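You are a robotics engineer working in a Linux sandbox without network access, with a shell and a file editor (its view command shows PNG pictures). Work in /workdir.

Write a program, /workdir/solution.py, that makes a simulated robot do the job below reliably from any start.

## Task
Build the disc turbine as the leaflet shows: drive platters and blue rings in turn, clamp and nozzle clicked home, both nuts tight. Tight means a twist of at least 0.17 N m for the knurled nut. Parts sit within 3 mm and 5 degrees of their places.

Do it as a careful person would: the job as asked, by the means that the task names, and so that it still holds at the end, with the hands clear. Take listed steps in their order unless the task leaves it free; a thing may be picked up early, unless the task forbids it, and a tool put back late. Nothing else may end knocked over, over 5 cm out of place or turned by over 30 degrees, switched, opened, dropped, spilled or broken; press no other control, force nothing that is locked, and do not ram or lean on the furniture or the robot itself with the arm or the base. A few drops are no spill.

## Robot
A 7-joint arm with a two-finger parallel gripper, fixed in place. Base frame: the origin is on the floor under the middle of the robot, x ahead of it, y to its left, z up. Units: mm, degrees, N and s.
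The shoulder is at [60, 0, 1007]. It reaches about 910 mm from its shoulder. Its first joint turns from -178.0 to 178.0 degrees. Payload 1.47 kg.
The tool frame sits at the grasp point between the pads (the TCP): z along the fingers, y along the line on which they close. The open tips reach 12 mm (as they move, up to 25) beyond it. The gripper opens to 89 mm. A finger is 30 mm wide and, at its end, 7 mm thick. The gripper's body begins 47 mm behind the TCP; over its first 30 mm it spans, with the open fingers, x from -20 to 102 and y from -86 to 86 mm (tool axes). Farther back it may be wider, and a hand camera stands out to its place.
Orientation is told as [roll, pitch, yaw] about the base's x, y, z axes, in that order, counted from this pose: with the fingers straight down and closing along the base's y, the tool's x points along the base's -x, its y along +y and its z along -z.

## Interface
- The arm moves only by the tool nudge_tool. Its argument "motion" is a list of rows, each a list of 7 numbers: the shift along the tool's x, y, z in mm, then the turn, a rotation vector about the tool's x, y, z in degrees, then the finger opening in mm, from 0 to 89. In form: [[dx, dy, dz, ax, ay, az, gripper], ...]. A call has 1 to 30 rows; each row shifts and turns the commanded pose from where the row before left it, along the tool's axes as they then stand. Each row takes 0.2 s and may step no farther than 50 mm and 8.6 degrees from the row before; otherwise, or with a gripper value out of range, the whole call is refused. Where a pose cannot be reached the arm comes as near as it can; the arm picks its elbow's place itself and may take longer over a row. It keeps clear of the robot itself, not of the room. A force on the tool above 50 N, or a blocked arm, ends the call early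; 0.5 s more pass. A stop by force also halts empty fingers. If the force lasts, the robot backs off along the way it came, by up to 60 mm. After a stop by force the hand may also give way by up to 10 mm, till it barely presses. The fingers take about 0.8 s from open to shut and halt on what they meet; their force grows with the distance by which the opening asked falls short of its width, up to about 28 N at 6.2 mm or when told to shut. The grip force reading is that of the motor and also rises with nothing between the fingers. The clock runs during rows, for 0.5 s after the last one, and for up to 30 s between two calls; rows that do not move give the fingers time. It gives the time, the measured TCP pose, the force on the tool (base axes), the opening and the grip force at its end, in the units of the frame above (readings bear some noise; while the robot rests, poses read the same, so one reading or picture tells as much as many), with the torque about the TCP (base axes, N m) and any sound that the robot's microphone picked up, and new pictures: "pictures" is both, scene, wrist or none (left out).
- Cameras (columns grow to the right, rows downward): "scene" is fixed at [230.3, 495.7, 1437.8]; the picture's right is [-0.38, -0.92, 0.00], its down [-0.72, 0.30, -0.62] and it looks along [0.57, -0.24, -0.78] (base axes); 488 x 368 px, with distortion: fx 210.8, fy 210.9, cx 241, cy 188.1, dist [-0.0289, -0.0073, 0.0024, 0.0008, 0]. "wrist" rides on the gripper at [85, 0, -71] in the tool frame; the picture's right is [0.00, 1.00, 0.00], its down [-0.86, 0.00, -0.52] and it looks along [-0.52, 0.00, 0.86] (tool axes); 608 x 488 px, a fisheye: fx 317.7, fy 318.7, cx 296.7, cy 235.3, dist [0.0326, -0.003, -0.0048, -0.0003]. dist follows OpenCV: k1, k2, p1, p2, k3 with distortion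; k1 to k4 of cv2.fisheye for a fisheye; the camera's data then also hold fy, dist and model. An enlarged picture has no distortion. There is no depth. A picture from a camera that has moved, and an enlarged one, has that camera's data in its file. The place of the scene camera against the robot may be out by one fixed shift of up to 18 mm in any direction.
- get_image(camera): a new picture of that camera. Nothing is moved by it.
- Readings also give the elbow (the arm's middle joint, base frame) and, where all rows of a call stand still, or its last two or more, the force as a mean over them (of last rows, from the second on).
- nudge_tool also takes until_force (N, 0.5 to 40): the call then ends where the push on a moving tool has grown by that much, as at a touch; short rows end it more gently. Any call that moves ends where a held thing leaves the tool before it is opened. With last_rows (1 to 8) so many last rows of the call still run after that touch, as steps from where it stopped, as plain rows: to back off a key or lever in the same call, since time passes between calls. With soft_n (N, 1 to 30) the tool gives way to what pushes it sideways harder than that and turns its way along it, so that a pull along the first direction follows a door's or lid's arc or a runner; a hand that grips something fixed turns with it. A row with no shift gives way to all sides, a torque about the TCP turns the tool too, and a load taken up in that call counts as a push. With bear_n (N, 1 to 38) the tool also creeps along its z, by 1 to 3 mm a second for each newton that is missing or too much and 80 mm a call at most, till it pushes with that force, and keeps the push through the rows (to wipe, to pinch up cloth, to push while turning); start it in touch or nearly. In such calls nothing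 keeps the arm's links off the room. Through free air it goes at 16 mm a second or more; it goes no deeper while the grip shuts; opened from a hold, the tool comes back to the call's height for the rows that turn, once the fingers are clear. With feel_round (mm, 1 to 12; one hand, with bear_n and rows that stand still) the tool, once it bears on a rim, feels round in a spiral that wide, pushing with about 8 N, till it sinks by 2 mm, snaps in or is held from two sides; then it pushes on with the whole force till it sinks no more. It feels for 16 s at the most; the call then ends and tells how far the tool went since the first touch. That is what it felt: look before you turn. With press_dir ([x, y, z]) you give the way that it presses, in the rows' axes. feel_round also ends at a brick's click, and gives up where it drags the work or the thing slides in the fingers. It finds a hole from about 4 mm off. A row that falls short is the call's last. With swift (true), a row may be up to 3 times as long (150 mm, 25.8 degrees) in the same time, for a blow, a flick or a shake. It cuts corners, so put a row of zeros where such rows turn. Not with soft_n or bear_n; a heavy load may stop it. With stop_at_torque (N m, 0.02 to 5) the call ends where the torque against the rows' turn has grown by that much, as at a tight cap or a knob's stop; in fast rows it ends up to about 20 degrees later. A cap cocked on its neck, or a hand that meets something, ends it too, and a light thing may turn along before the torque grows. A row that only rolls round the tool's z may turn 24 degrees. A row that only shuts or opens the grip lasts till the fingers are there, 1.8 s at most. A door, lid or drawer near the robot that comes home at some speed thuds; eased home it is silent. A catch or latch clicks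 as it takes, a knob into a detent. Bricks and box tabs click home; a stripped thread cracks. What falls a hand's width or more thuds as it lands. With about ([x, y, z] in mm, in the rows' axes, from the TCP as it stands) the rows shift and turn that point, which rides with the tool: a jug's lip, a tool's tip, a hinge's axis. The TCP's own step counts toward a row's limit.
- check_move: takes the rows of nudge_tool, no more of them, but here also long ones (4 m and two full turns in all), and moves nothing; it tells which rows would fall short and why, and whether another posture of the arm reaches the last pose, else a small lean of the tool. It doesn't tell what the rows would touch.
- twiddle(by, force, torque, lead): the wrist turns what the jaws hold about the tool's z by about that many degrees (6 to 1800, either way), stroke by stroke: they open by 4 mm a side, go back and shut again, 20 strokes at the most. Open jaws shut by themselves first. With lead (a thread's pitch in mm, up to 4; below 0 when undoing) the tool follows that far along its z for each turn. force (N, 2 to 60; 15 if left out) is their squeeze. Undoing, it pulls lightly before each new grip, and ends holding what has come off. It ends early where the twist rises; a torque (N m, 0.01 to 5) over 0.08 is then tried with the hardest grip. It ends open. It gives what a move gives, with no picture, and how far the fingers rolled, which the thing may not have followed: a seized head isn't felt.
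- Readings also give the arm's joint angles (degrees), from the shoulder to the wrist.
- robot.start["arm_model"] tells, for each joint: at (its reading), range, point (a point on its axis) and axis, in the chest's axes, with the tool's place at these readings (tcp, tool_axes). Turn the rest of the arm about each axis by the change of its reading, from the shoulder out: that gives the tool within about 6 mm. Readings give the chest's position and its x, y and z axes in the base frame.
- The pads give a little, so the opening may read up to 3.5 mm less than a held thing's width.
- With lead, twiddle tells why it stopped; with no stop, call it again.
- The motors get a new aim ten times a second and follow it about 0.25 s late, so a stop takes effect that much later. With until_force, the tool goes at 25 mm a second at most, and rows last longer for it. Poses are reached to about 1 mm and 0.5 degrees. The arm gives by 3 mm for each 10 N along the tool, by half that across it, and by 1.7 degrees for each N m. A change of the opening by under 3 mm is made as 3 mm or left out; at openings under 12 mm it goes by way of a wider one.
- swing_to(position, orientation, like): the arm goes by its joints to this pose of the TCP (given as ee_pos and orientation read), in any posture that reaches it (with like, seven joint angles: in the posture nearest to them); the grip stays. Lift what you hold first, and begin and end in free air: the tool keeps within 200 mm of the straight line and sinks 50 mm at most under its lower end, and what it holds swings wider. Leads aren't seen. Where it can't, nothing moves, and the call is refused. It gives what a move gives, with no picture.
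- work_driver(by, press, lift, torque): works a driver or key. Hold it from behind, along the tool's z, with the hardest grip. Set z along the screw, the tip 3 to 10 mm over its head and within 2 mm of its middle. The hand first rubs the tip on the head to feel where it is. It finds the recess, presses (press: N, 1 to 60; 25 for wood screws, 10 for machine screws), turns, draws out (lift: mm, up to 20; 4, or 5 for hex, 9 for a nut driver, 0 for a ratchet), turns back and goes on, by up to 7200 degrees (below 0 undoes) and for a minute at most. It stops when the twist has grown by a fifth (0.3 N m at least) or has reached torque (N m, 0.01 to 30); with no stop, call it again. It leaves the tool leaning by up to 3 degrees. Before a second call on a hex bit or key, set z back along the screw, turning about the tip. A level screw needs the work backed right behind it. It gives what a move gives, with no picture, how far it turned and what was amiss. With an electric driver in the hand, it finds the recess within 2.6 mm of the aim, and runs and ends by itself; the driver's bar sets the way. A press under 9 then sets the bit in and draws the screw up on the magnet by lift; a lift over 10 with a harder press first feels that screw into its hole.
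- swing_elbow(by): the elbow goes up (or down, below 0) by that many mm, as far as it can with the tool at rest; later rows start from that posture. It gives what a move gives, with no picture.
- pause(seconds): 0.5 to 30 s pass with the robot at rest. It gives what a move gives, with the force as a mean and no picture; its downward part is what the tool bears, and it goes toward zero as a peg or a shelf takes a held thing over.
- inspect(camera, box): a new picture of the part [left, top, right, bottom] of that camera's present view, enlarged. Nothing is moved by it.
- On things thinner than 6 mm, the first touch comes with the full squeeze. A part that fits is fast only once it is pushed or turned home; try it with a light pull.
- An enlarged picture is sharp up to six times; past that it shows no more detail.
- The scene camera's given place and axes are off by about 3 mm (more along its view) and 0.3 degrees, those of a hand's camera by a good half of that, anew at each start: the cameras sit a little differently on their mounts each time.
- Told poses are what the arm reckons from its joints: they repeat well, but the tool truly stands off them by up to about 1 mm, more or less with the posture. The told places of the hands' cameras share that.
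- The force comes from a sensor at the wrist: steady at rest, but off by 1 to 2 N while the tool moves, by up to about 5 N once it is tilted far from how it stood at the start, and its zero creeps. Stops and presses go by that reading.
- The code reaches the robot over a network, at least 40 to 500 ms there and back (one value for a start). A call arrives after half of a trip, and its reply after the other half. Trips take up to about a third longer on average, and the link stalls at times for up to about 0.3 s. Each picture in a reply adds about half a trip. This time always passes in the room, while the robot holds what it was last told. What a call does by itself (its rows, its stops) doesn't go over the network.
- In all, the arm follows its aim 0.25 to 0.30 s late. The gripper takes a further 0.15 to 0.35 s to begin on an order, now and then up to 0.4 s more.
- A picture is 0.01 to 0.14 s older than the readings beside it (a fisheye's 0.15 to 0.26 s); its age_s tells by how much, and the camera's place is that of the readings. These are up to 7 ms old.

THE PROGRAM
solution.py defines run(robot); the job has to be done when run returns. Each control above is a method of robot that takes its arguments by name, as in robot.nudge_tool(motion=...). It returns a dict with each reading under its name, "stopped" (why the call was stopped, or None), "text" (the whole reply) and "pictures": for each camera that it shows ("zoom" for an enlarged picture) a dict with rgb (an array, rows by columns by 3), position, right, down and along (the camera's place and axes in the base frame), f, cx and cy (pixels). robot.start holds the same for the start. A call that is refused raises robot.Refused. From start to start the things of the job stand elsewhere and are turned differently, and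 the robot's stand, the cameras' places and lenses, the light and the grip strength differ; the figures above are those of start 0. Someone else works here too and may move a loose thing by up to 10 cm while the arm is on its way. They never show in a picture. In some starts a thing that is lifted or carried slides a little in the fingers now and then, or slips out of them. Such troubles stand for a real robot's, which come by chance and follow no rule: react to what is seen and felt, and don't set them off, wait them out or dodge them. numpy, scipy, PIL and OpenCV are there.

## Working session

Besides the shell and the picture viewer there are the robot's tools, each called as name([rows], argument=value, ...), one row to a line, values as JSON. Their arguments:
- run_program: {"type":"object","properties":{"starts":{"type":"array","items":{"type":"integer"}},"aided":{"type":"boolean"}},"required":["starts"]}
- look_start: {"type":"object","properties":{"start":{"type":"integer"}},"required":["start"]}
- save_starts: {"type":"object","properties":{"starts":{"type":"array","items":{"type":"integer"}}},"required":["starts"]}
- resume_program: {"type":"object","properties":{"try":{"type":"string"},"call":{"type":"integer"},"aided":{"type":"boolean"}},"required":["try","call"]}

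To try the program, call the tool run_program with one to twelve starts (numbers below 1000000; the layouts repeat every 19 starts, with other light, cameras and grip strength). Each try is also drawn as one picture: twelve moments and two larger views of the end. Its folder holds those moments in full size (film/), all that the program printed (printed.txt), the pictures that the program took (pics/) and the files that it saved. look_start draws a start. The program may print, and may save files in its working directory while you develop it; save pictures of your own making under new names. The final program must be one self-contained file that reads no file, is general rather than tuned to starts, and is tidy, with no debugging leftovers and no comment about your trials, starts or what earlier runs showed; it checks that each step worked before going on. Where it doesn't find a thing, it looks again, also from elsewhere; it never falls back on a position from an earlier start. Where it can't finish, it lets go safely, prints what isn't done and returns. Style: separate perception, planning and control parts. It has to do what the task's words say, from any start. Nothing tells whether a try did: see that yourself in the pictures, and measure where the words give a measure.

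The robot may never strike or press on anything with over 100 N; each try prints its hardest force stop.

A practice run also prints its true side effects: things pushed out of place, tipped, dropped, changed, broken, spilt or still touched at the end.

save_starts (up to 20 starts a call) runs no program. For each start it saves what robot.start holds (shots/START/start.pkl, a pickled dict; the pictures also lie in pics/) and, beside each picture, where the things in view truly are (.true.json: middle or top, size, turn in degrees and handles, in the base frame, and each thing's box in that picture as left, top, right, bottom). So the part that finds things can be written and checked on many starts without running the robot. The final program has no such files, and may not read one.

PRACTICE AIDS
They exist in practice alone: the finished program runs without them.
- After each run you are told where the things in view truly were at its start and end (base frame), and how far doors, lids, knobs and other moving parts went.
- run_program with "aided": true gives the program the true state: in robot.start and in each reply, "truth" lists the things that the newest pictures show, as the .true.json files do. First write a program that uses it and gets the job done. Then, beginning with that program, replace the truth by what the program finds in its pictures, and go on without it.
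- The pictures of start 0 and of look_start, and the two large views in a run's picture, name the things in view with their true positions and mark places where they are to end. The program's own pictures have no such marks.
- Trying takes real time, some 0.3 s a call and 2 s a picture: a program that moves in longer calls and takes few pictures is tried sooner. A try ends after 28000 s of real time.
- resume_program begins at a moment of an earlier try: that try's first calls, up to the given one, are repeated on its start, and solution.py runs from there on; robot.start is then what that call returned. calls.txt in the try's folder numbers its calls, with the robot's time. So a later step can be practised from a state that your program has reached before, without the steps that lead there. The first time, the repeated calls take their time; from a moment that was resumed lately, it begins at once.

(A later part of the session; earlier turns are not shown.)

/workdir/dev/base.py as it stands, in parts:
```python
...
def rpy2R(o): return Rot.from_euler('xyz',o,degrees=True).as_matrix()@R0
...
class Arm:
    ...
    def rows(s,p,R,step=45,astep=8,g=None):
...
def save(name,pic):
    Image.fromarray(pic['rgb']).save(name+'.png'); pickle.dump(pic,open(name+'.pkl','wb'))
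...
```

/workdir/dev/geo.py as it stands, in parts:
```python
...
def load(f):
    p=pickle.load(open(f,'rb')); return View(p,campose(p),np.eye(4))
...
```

View /workdir/pics/m.png

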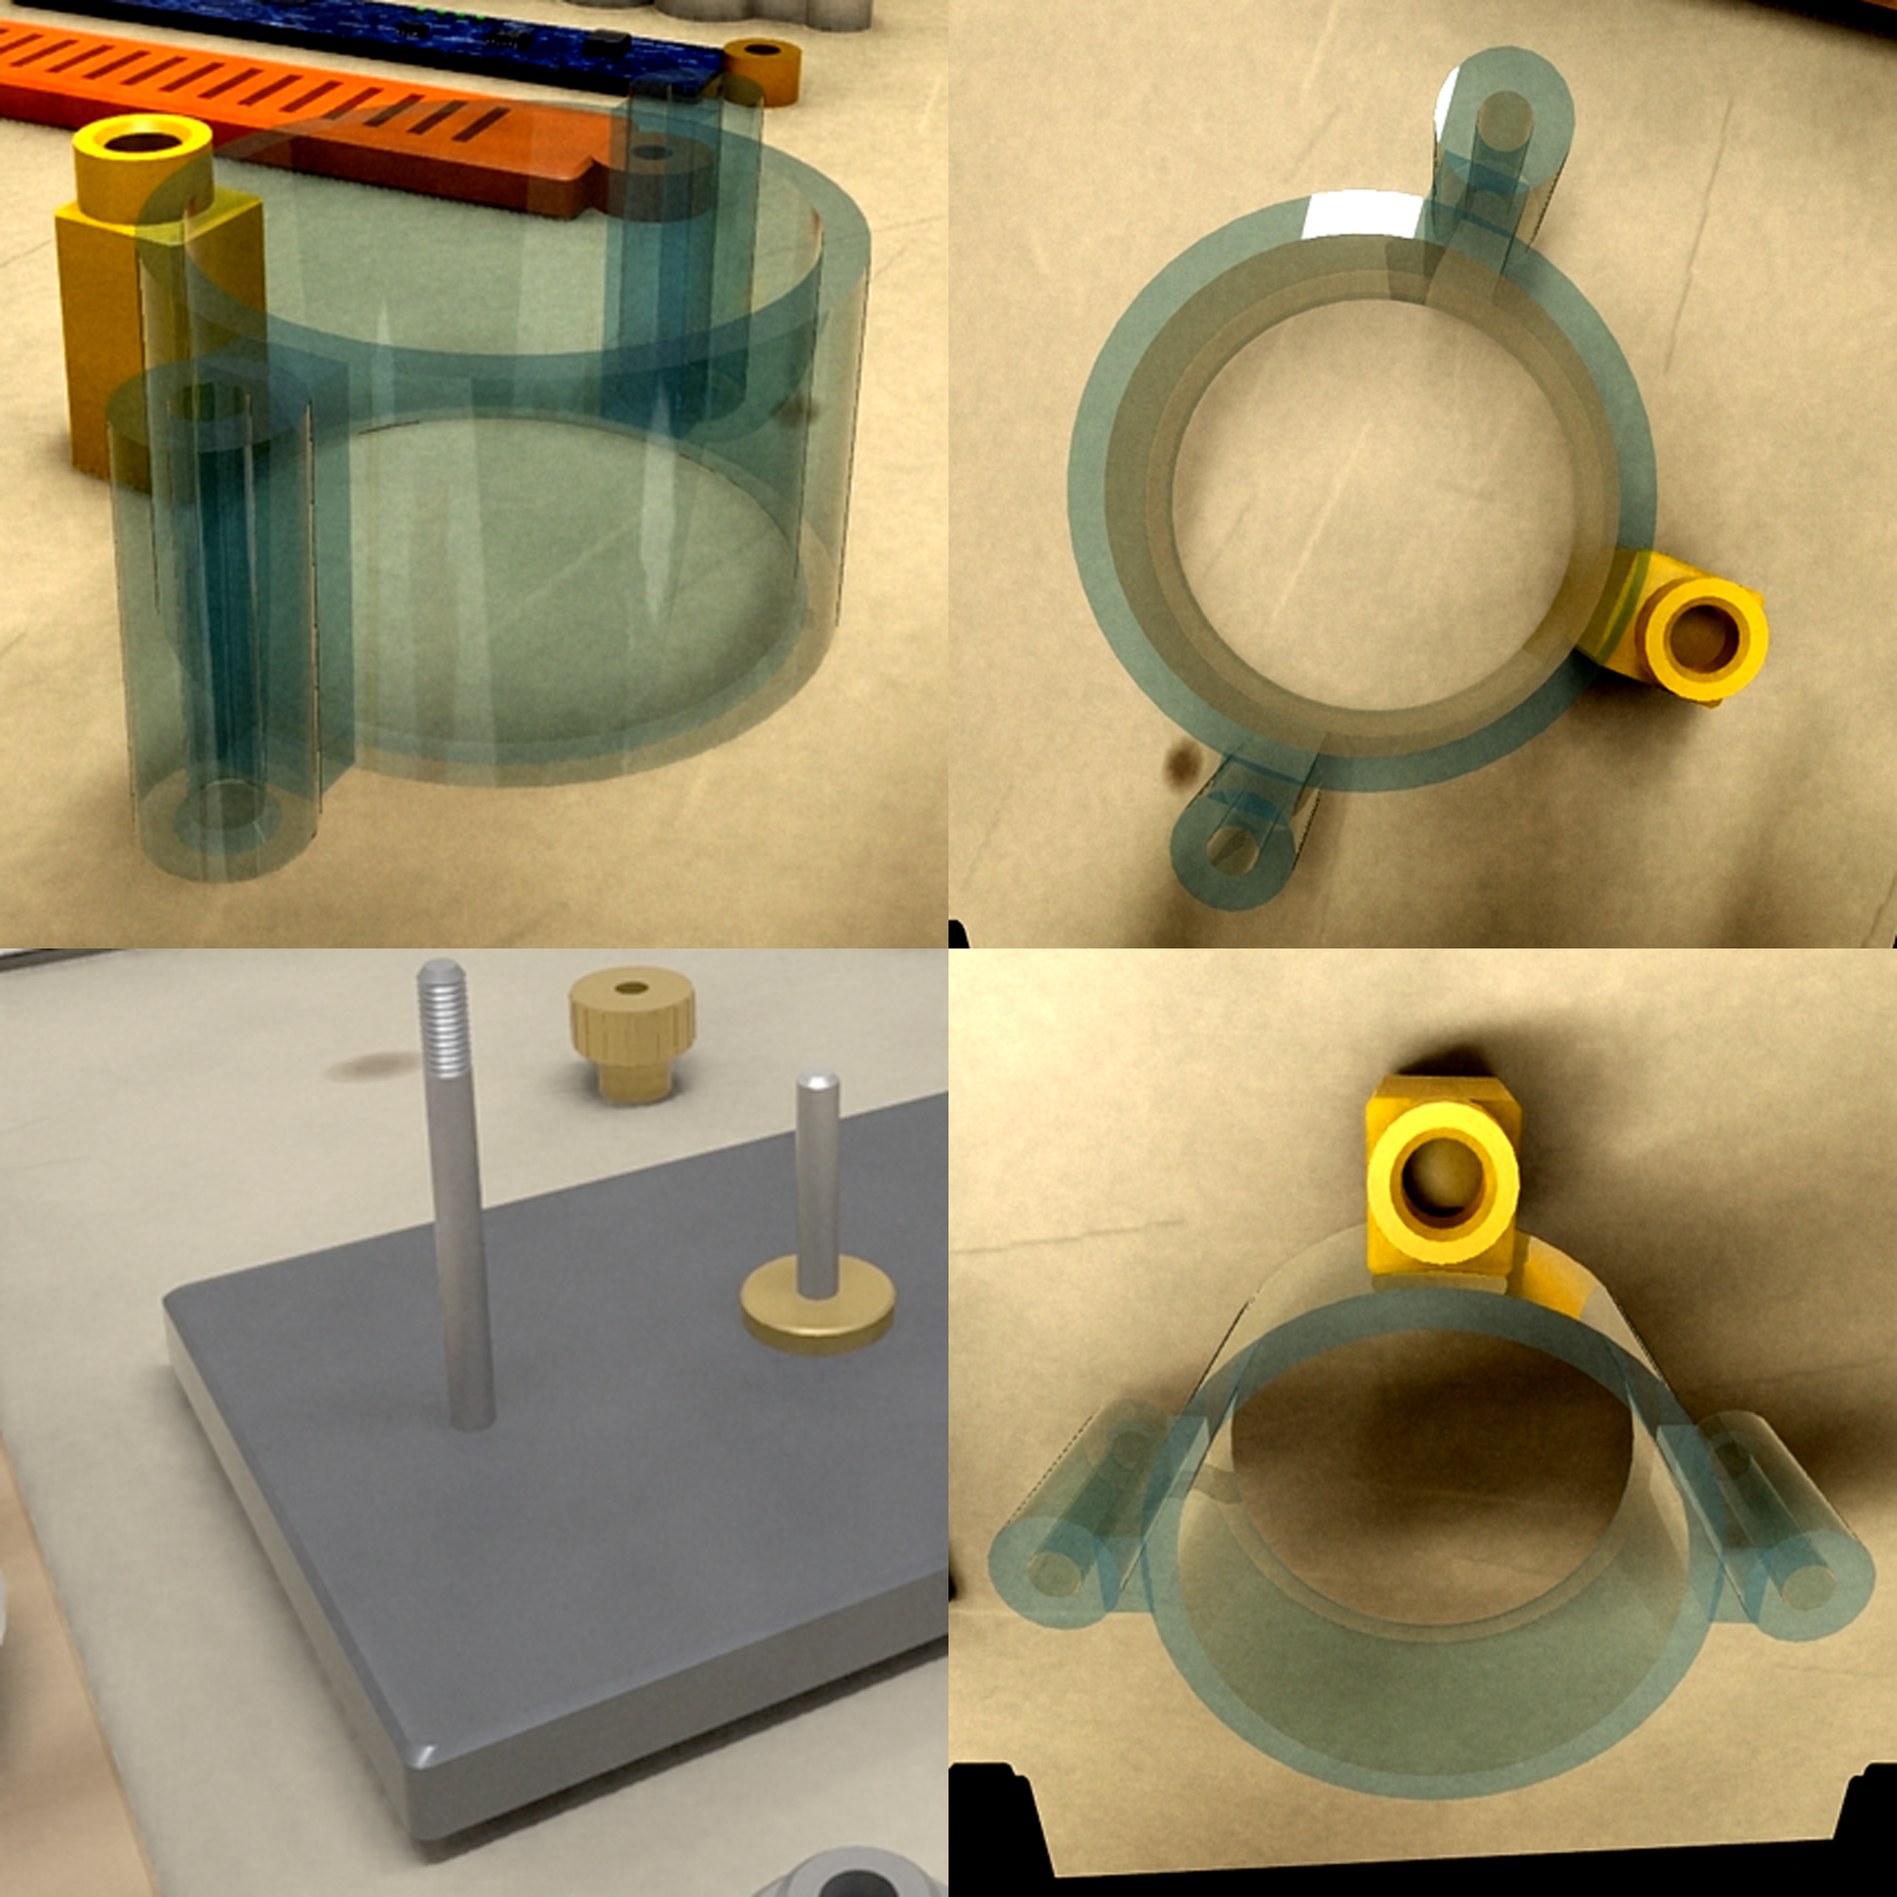

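```bash
cd /workdir; cat > dev/e3.py <<'E'
def run(robot):
    a=Arm(robot)
    T={}
    def pose(az):
        c=np.radians(az); return np.array([60+490*np.cos(c),490*np.sin(c),950]),[0,10,az-90]
    azs=list(range(100,-61,-20))
    p,o=pose(azs[0]); 
    if robot.start['ee_pos'][1]<100: azs=azs[::-1]
    p,o=pose(azs[0])
    a.last=robot.swing_to(position=list(map(float,p)),orientation=o,like=[azs[0],0,0,110,0,70,-90]); print(a.last['joint angles'])
    P=[]
    for az in azs:
        p,o=pose(az)
        r=a.last=robot.nudge_tool(motion=a.rows(p,rpy2R(o))+[[0,0,0,0,0,0,89]]*2,pictures='wrist')
        w=r['pictures']['wrist']; w['tool']=(r['ee_pos'],r['orientation']); w['truth']=r['truth']; P.append(w)
    print(a.last['joint angles'])
    pickle.dump(P,open('survey.pkl','wb'))
E
cat dev/base.py dev/e3.py > solution.py
```

```text
(no output)
```

run_program(starts=[0,1,6,8,15,17], aided=true)

```text
start 0: the program ran to its end; ended at 20 s after 10 calls; force stops 0; side effects: none; picture: runs/007_start0/film.png
truly, at the start (base frame, mm): turbine base middle [422.0, 277.0, 779.0], turned 137.0 degrees; rotor hub middle [302.0, 236.0, 759.0], turned 17.0 degrees; drive platter middle [211.0, 396.0, 762.0], turned -42.0 degrees; spacer ring middle [472.0, 88.0, 760.0], turned -43.0 degrees; drive platter middle [308.0, 366.0, 762.0], turned -42.0 degrees; spacer ring middle [511.0, 131.0, 760.0], turned -43.0 degrees; drive platter middle [269.0, 459.0, 762.0], turned -42.0 degrees; spacer ring middle [550.0, 173.0, 760.0], turned -43.0 degrees; drive platter middle [366.0, 429.0, 762.0], turned -42.0 degrees; spacer ring middle [590.0, 216.0, 760.0], turned -43.0 degrees; drive platter middle [327.0, 523.0, 762.0], turned -42.0 degrees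; turbine casing middle [564.0, 10.0, 762.0], turned 130.0 degrees; turbine cover middle [693.0, 190.0, 751.0], turned -138.0 degrees; platter clamp middle [160.0, 325.0, 745.0], turned 163.0 degrees; air nozzle middle [613.0, 315.0, 756.0], turned 18.0 degrees; knurled nut middle [415.0, 157.0, 750.0], turned 125.0 degrees
truly, at the end (base frame, mm): turbine base middle [422.0, 277.0, 779.0], turned 137.0 degrees; rotor hub middle [302.0, 236.0, 759.0], turned 17.0 degrees; drive platter middle [211.0, 396.0, 762.0], turned -42.0 degrees; spacer ring middle [472.0, 88.0, 760.0], turned -43.0 degrees; drive platter middle [308.0, 366.0, 762.0], turned -42.0 degrees; spacer ring middle [511.0, 131.0, 760.0], turned -43.0 degrees; drive platter middle [269.0, 459.0, 762.0], turned -42.0 degrees; spacer ring middle [550.0, 173.0, 760.0], turned -43.0 degrees; drive platter middle [366.0, 429.0, 762.0], turned -42.0 degrees; spacer ring middle [590.0, 216.0, 760.0], turned -43.0 degrees; drive platter middle [327.0, 523.0, 762.0], turned -42.0 degrees; turbine casing middle [564.0, 10.0, 762.0], turned 130.0 degrees; turbine cover middle [693.0, 190.0, 751.0], turned -138.0 degrees; platter clamp middle [160.0, 325.0, 745.0], turned 163.0 degrees; knurled nut middle [415.0, 157.0, 750.0], turned 125.0 degrees; knurled nut middle [515.0, 344.0, 750.0], turned -49.0 degrees
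[-63.4, 5.5, -0.9, 113.5, 11.4, 62.5, -99.6]
[28.2, 14.4, 72.1, 114.4, -3.9, 61.1, -88.7]

start 1: the program ran to its end; ended at 21 s after 10 calls; force stops 0; side effects: none; picture: runs/007_start1/film.png
truly, at the start (base frame, mm): turbine base middle [586.0, 367.0, 779.0], turned 49.0 degrees; rotor hub middle [234.0, 397.0, 759.0], turned -80.0 degrees; drive platter middle [291.0, 490.0, 762.0], turned -45.0 degrees; spacer ring middle [518.0, 137.0, 760.0], turned -43.0 degrees; drive platter middle [386.0, 455.0, 762.0], turned -45.0 degrees; spacer ring middle [558.0, 180.0, 760.0], turned -43.0 degrees; drive platter middle [351.0, 551.0, 762.0], turned -45.0 degrees; spacer ring middle [598.0, 222.0, 760.0], turned -43.0 degrees; drive platter middle [447.0, 516.0, 762.0], turned -45.0 degrees; spacer ring middle [638.0, 264.0, 760.0], turned -43.0 degrees; drive platter middle [412.0, 612.0, 762.0], turned -45.0 degrees; turbine casing middle [635.0, 63.0, 762.0], turned -149.0 degrees; turbine cover middle [794.0, 195.0, 751.0], turned 38.0 degrees; platter clamp middle [412.0, 244.0, 745.0], turned 79.0 degrees; air nozzle middle [459.0, 292.0, 756.0], turned -71.0 degrees; knurled nut middle [508.0, 235.0, 750.0], turned 133.0 degrees
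truly, at the end (base frame, mm): turbine base middle [586.0, 367.0, 779.0], turned 49.0 degrees; rotor hub middle [234.0, 397.0, 759.0], turned -80.0 degrees; drive platter middle [291.0, 490.0, 762.0], turned -45.0 degrees; spacer ring middle [518.0, 137.0, 760.0], turned -43.0 degrees; drive platter middle [386.0, 455.0, 762.0], turned -45.0 degrees; spacer ring middle [558.0, 180.0, 760.0], turned -43.0 degrees; drive platter middle [351.0, 551.0, 762.0], turned -45.0 degrees; spacer ring middle [598.0, 222.0, 760.0], turned -43.0 degrees; drive platter middle [447.0, 516.0, 762.0], turned -45.0 degrees; spacer ring middle [638.0, 264.0, 760.0], turned -43.0 degrees; drive platter middle [412.0, 612.0, 762.0], turned -45.0 degrees; turbine casing middle [635.0, 63.0, 762.0], turned -149.0 degrees; turbine cover middle [794.0, 195.0, 751.0], turned 38.0 degrees; platter clamp middle [412.0, 244.0, 745.0], turned 79.0 degrees; air nozzle middle [459.0, 292.0, 756.0], turned -71.0 degrees; knurled nut middle [508.0, 235.0, 750.0], turned 133.0 degrees
[92.8, 5.1, 3.2, 114.0, 11.0, 62.0, -99.3]
[1.9, 15.5, -71.5, 112.5, 26.7, 66.7, -111.0]

start 6: the program ran to its end; ended at 22 s after 10 calls; force stops 0; side effects: none; picture: runs/007_start6/film.png
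truly, at the start (base frame, mm): turbine base middle [408.0, 395.0, 779.0], turned -50.0 degrees; rotor hub middle [358.0, 297.0, 759.0], turned 142.0 degrees; drive platter middle [132.0, 477.0, 762.0], turned -45.0 degrees; spacer ring middle [361.0, 121.0, 760.0], turned -47.0 degrees; drive platter middle [227.0, 442.0, 762.0], turned -45.0 degrees; spacer ring middle [403.0, 161.0, 760.0], turned -47.0 degrees; drive platter middle [193.0, 537.0, 762.0], turned -45.0 degrees; spacer ring middle [445.0, 201.0, 760.0], turned -47.0 degrees; drive platter middle [288.0, 502.0, 762.0], turned -45.0 degrees; spacer ring middle [487.0, 241.0, 760.0], turned -47.0 degrees; drive platter middle [254.0, 598.0, 762.0], turned -45.0 degrees; turbine casing middle [500.0, 109.0, 762.0], turned -138.0 degrees; turbine cover middle [659.0, 244.0, 751.0], turned -19.0 degrees; platter clamp middle [484.0, 460.0, 745.0], turned 19.0 degrees; air nozzle middle [431.0, 544.0, 756.0], turned 8.0 degrees; knurled nut middle [419.0, 692.0, 750.0], turned -76.0 degrees
truly, at the end (base frame, mm): 
[92.9, 5.3, 3.4, 113.8, 10.6, 61.9, -98.7]
[2.1, 14.8, -71.5, 112.9, 26.3, 66.4, -110.8]

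start 8: the program ran to its end; ended at 23 s after 10 calls; force stops 0; side effects: none; picture: runs/007_start8/film.png
truly, at the start (base frame, mm): turbine base middle [531.0, -139.0, 779.0], turned -83.0 degrees; rotor hub middle [276.0, -117.0, 759.0], turned -56.0 degrees; drive platter middle [366.0, 110.0, 762.0], turned -85.0 degrees; spacer ring middle [360.0, -272.0, 760.0], turned -90.0 degrees; drive platter middle [417.0, 22.0, 762.0], turned -85.0 degrees; spacer ring middle [418.0, -273.0, 760.0], turned -90.0 degrees; drive platter middle [451.0, 118.0, 762.0], turned -85.0 degrees; spacer ring middle [476.0, -273.0, 760.0], turned -90.0 degrees; drive platter middle [502.0, 30.0, 762.0], turned -85.0 degrees; spacer ring middle [534.0, -274.0, 760.0], turned -90.0 degrees; drive platter middle [537.0, 126.0, 762.0], turned -85.0 degrees; turbine casing middle [424.0, -379.0, 762.0], turned 172.0 degrees; turbine cover middle [589.0, -405.0, 751.0], turned -31.0 degrees; platter clamp middle [323.0, -209.0, 745.0], turned 71.0 degrees; air nozzle middle [385.0, -76.0, 756.0], turned 38.0 degrees; knurled nut middle [341.0, -111.0, 750.0], turned -133.0 degrees
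truly, at the end (base frame, mm): turbine base middle [531.0, -139.0, 779.0], turned -83.0 degrees; rotor hub middle [276.0, -117.0, 759.0], turned -56.0 degrees; drive platter middle [366.0, 110.0, 762.0], turned -85.0 degrees; spacer ring middle [360.0, -272.0, 760.0], turned -90.0 degrees; drive platter middle [417.0, 22.0, 762.0], turned -85.0 degrees; spacer ring middle [418.0, -273.0, 760.0], turned -90.0 degrees; drive platter middle [451.0, 118.0, 762.0], turned -85.0 degrees; spacer ring middle [476.0, -273.0, 760.0], turned -90.0 degrees; drive platter middle [502.0, 30.0, 762.0], turned -85.0 degrees; spacer ring middle [534.0, -274.0, 760.0], turned -90.0 degrees; drive platter middle [537.0, 126.0, 762.0], turned -85.0 degrees; turbine casing middle [424.0, -379.0, 762.0], turned 172.0 degrees; turbine cover middle [589.0, -405.0, 751.0], turned -31.0 degrees; platter clamp middle [323.0, -209.0, 745.0], turned 71.0 degrees; air nozzle middle [385.0, -76.0, 756.0], turned 38.0 degrees; knurled nut middle [341.0, -111.0, 750.0], turned -133.0 degrees
[-63.3, 5.3, -0.9, 113.8, 11.3, 62.1, -99.6]
[28.9, 14.6, 71.7, 114.1, -4.6, 61.3, -87.6]

start 15: the program ran to its end; ended at 24 s after 10 calls; force stops 0; side effects: none; picture: runs/007_start15/film.png
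truly, at the start (base frame, mm): turbine base middle [620.0, 188.0, 779.0], turned -74.0 degrees; rotor hub middle [508.0, 154.0, 759.0], turned 0.0 degrees; drive platter middle [498.0, 428.0, 762.0], turned -91.0 degrees; spacer ring middle [437.0, 32.0, 760.0], turned -90.0 degrees; drive platter middle [540.0, 336.0, 762.0], turned -91.0 degrees; spacer ring middle [495.0, 32.0, 760.0], turned -90.0 degrees; drive platter middle [584.0, 428.0, 762.0], turned -91.0 degrees; spacer ring middle [553.0, 32.0, 760.0], turned -90.0 degrees; drive platter middle [626.0, 335.0, 762.0], turned -91.0 degrees; spacer ring middle [611.0, 32.0, 760.0], turned -90.0 degrees; drive platter middle [670.0, 427.0, 762.0], turned -91.0 degrees; turbine casing middle [456.0, -95.0, 762.0], turned 146.0 degrees; turbine cover middle [708.0, -107.0, 751.0], turned -104.0 degrees; platter clamp middle [748.0, 18.0, 745.0], turned 169.0 degrees; air nozzle middle [498.0, 232.0, 756.0], turned 133.0 degrees; knurled nut middle [434.0, 171.0, 750.0], turned 163.0 degrees
truly, at the end (base frame, mm): turbine base middle [620.0, 188.0, 779.0], turned -74.0 degrees; rotor hub middle [508.0, 154.0, 759.0], turned 0.0 degrees; drive platter middle [498.0, 428.0, 762.0], turned -91.0 degrees; spacer ring middle [437.0, 32.0, 760.0], turned -90.0 degrees; drive platter middle [540.0, 336.0, 762.0], turned -91.0 degrees; spacer ring middle [495.0, 32.0, 760.0], turned -90.0 degrees; drive platter middle [584.0, 428.0, 762.0], turned -91.0 degrees; spacer ring middle [553.0, 32.0, 760.0], turned -90.0 degrees; drive platter middle [626.0, 335.0, 762.0], turned -91.0 degrees; spacer ring middle [611.0, 32.0, 760.0], turned -90.0 degrees; drive platter middle [670.0, 427.0, 762.0], turned -91.0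 degrees; turbine casing middle [456.0, -95.0, 762.0], turned 146.0 degrees; turbine cover middle [708.0, -107.0, 751.0], turned -104.0 degrees; platter clamp middle [748.0, 18.0, 745.0], turned 169.0 degrees; air nozzle middle [498.0, 232.0, 756.0], turned 133.0 degrees; knurled nut middle [434.0, 171.0, 750.0], turned 163.0 degrees
[93.0, 5.2, 2.7, 113.9, 11.0, 62.0, -99.5]
[2.2, 15.3, -71.7, 112.7, 26.6, 66.5, -110.7]

start 17: the program ran to its end; ended at 21 s after 10 calls; force stops 0; side effects: none; picture: runs/007_start17/film.png
truly, at the start (base frame, mm): turbine base middle [527.0, 218.0, 779.0], turned -47.0 degrees; rotor hub middle [453.0, 86.0, 759.0], turned -125.0 degrees; drive platter middle [333.0, 359.0, 762.0], turned -44.0 degrees; spacer ring middle [534.0, 13.0, 760.0], turned -45.0 degrees; drive platter middle [429.0, 327.0, 762.0], turned -44.0 degrees; spacer ring middle [575.0, 54.0, 760.0], turned -45.0 degrees; drive platter middle [393.0, 422.0, 762.0], turned -44.0 degrees; spacer ring middle [616.0, 95.0, 760.0], turned -45.0 degrees; drive platter middle [489.0, 389.0, 762.0], turned -44.0 degrees; spacer ring middle [657.0, 136.0, 760.0], turned -45.0 degrees; drive platter middle [452.0, 484.0, 762.0], turned -44.0 degrees; turbine casing middle [655.0, -79.0, 762.0], turned -129.0 degrees; turbine cover middle [765.0, 83.0, 751.0], turned 142.0 degrees; platter clamp middle [712.0, 16.0, 745.0], turned 37.0 degrees; air nozzle middle [708.0, 222.0, 756.0], turned 108.0 degrees; knurled nut middle [643.0, 260.0, 750.0], turned -55.0 degrees
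truly, at the end (base frame, mm): turbine base middle [527.0, 218.0, 779.0], turned -47.0 degrees; rotor hub middle [453.0, 86.0, 759.0], turned -125.0 degrees; drive platter middle [333.0, 359.0, 762.0], turned -44.0 degrees; spacer ring middle [534.0, 13.0, 760.0], turned -45.0 degrees; drive platter middle [429.0, 327.0, 762.0], turned -44.0 degrees; spacer ring middle [575.0, 54.0, 760.0], turned -45.0 degrees; drive platter middle [393.0, 422.0, 762.0], turned -44.0 degrees; spacer ring middle [616.0, 95.0, 760.0], turned -45.0 degrees; drive platter middle [489.0, 389.0, 762.0], turned -44.0 degrees; spacer ring middle [657.0, 136.0, 760.0], turned -45.0 degrees; drive platter middle [452.0, 484.0, 762.0], turned -44.0 degrees; turbine casing middle [655.0, -79.0, 762.0], turned -129.0 degrees; turbine cover middle [765.0, 83.0, 751.0], turned 142.0 degrees; platter clamp middle [712.0, 16.0, 745.0], turned 37.0 degrees; air nozzle middle [708.0, 222.0, 756.0], turned 108.0 degrees; knurled nut middle [643.0, 260.0, 750.0], turned -55.0 degrees
[-69.1, 5.3, 5.0, 113.8, 10.8, 62.2, -99.3]
[28.1, 14.6, 72.5, 114.3, -4.5, 61.1, -88.0]
```

```bash
cd /workdir; ls -l --time-style=full-iso runs/*/survey.pkl
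```

```text
-rw-r--r-- 1 agent agent 8036343 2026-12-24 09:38:56.294403363 +0000 runs/007_start0/survey.pkl
-rw-r--r-- 1 agent agent 8036338 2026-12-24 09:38:25.586402068 +0000 runs/007_start1/survey.pkl
-rw-r--r-- 1 agent agent 8036338 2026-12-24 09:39:00.214434611 +0000 runs/007_start15/survey.pkl
-rw-r--r-- 1 agent agent 8036338 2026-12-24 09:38:32.594402363 +0000 runs/007_start17/survey.pkl
-rw-r--r-- 1 agent agent 8036344 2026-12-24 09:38:29.866402248 +0000 runs/007_start6/survey.pkl
-rw-r--r-- 1 agent agent 8036571 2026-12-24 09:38:32.202402347 +0000 runs/007_start8/survey.pkl
```

```bash
cd /workdir; python3 - <<'E'
import pickle,numpy as np,cv2
from PIL import Image
ims=[]
for s,ks in ((0,(3,4,5,6)),(6,(0,1,2,3)),(8,(1,2,3,4)),(15,(2,3,4,5))):
    P=pickle.load(open(f'runs/007_start{s}/survey.pkl','rb'))
    ims.append(np.hstack([cv2.resize(P[k]['rgb'],None,fx=.8,fy=.8,interpolation=cv2.INTER_AREA) for k in ks]))
Image.fromarray(np.vstack(ims)).save('pics/m.png')
E
```

```text
(no output)
```

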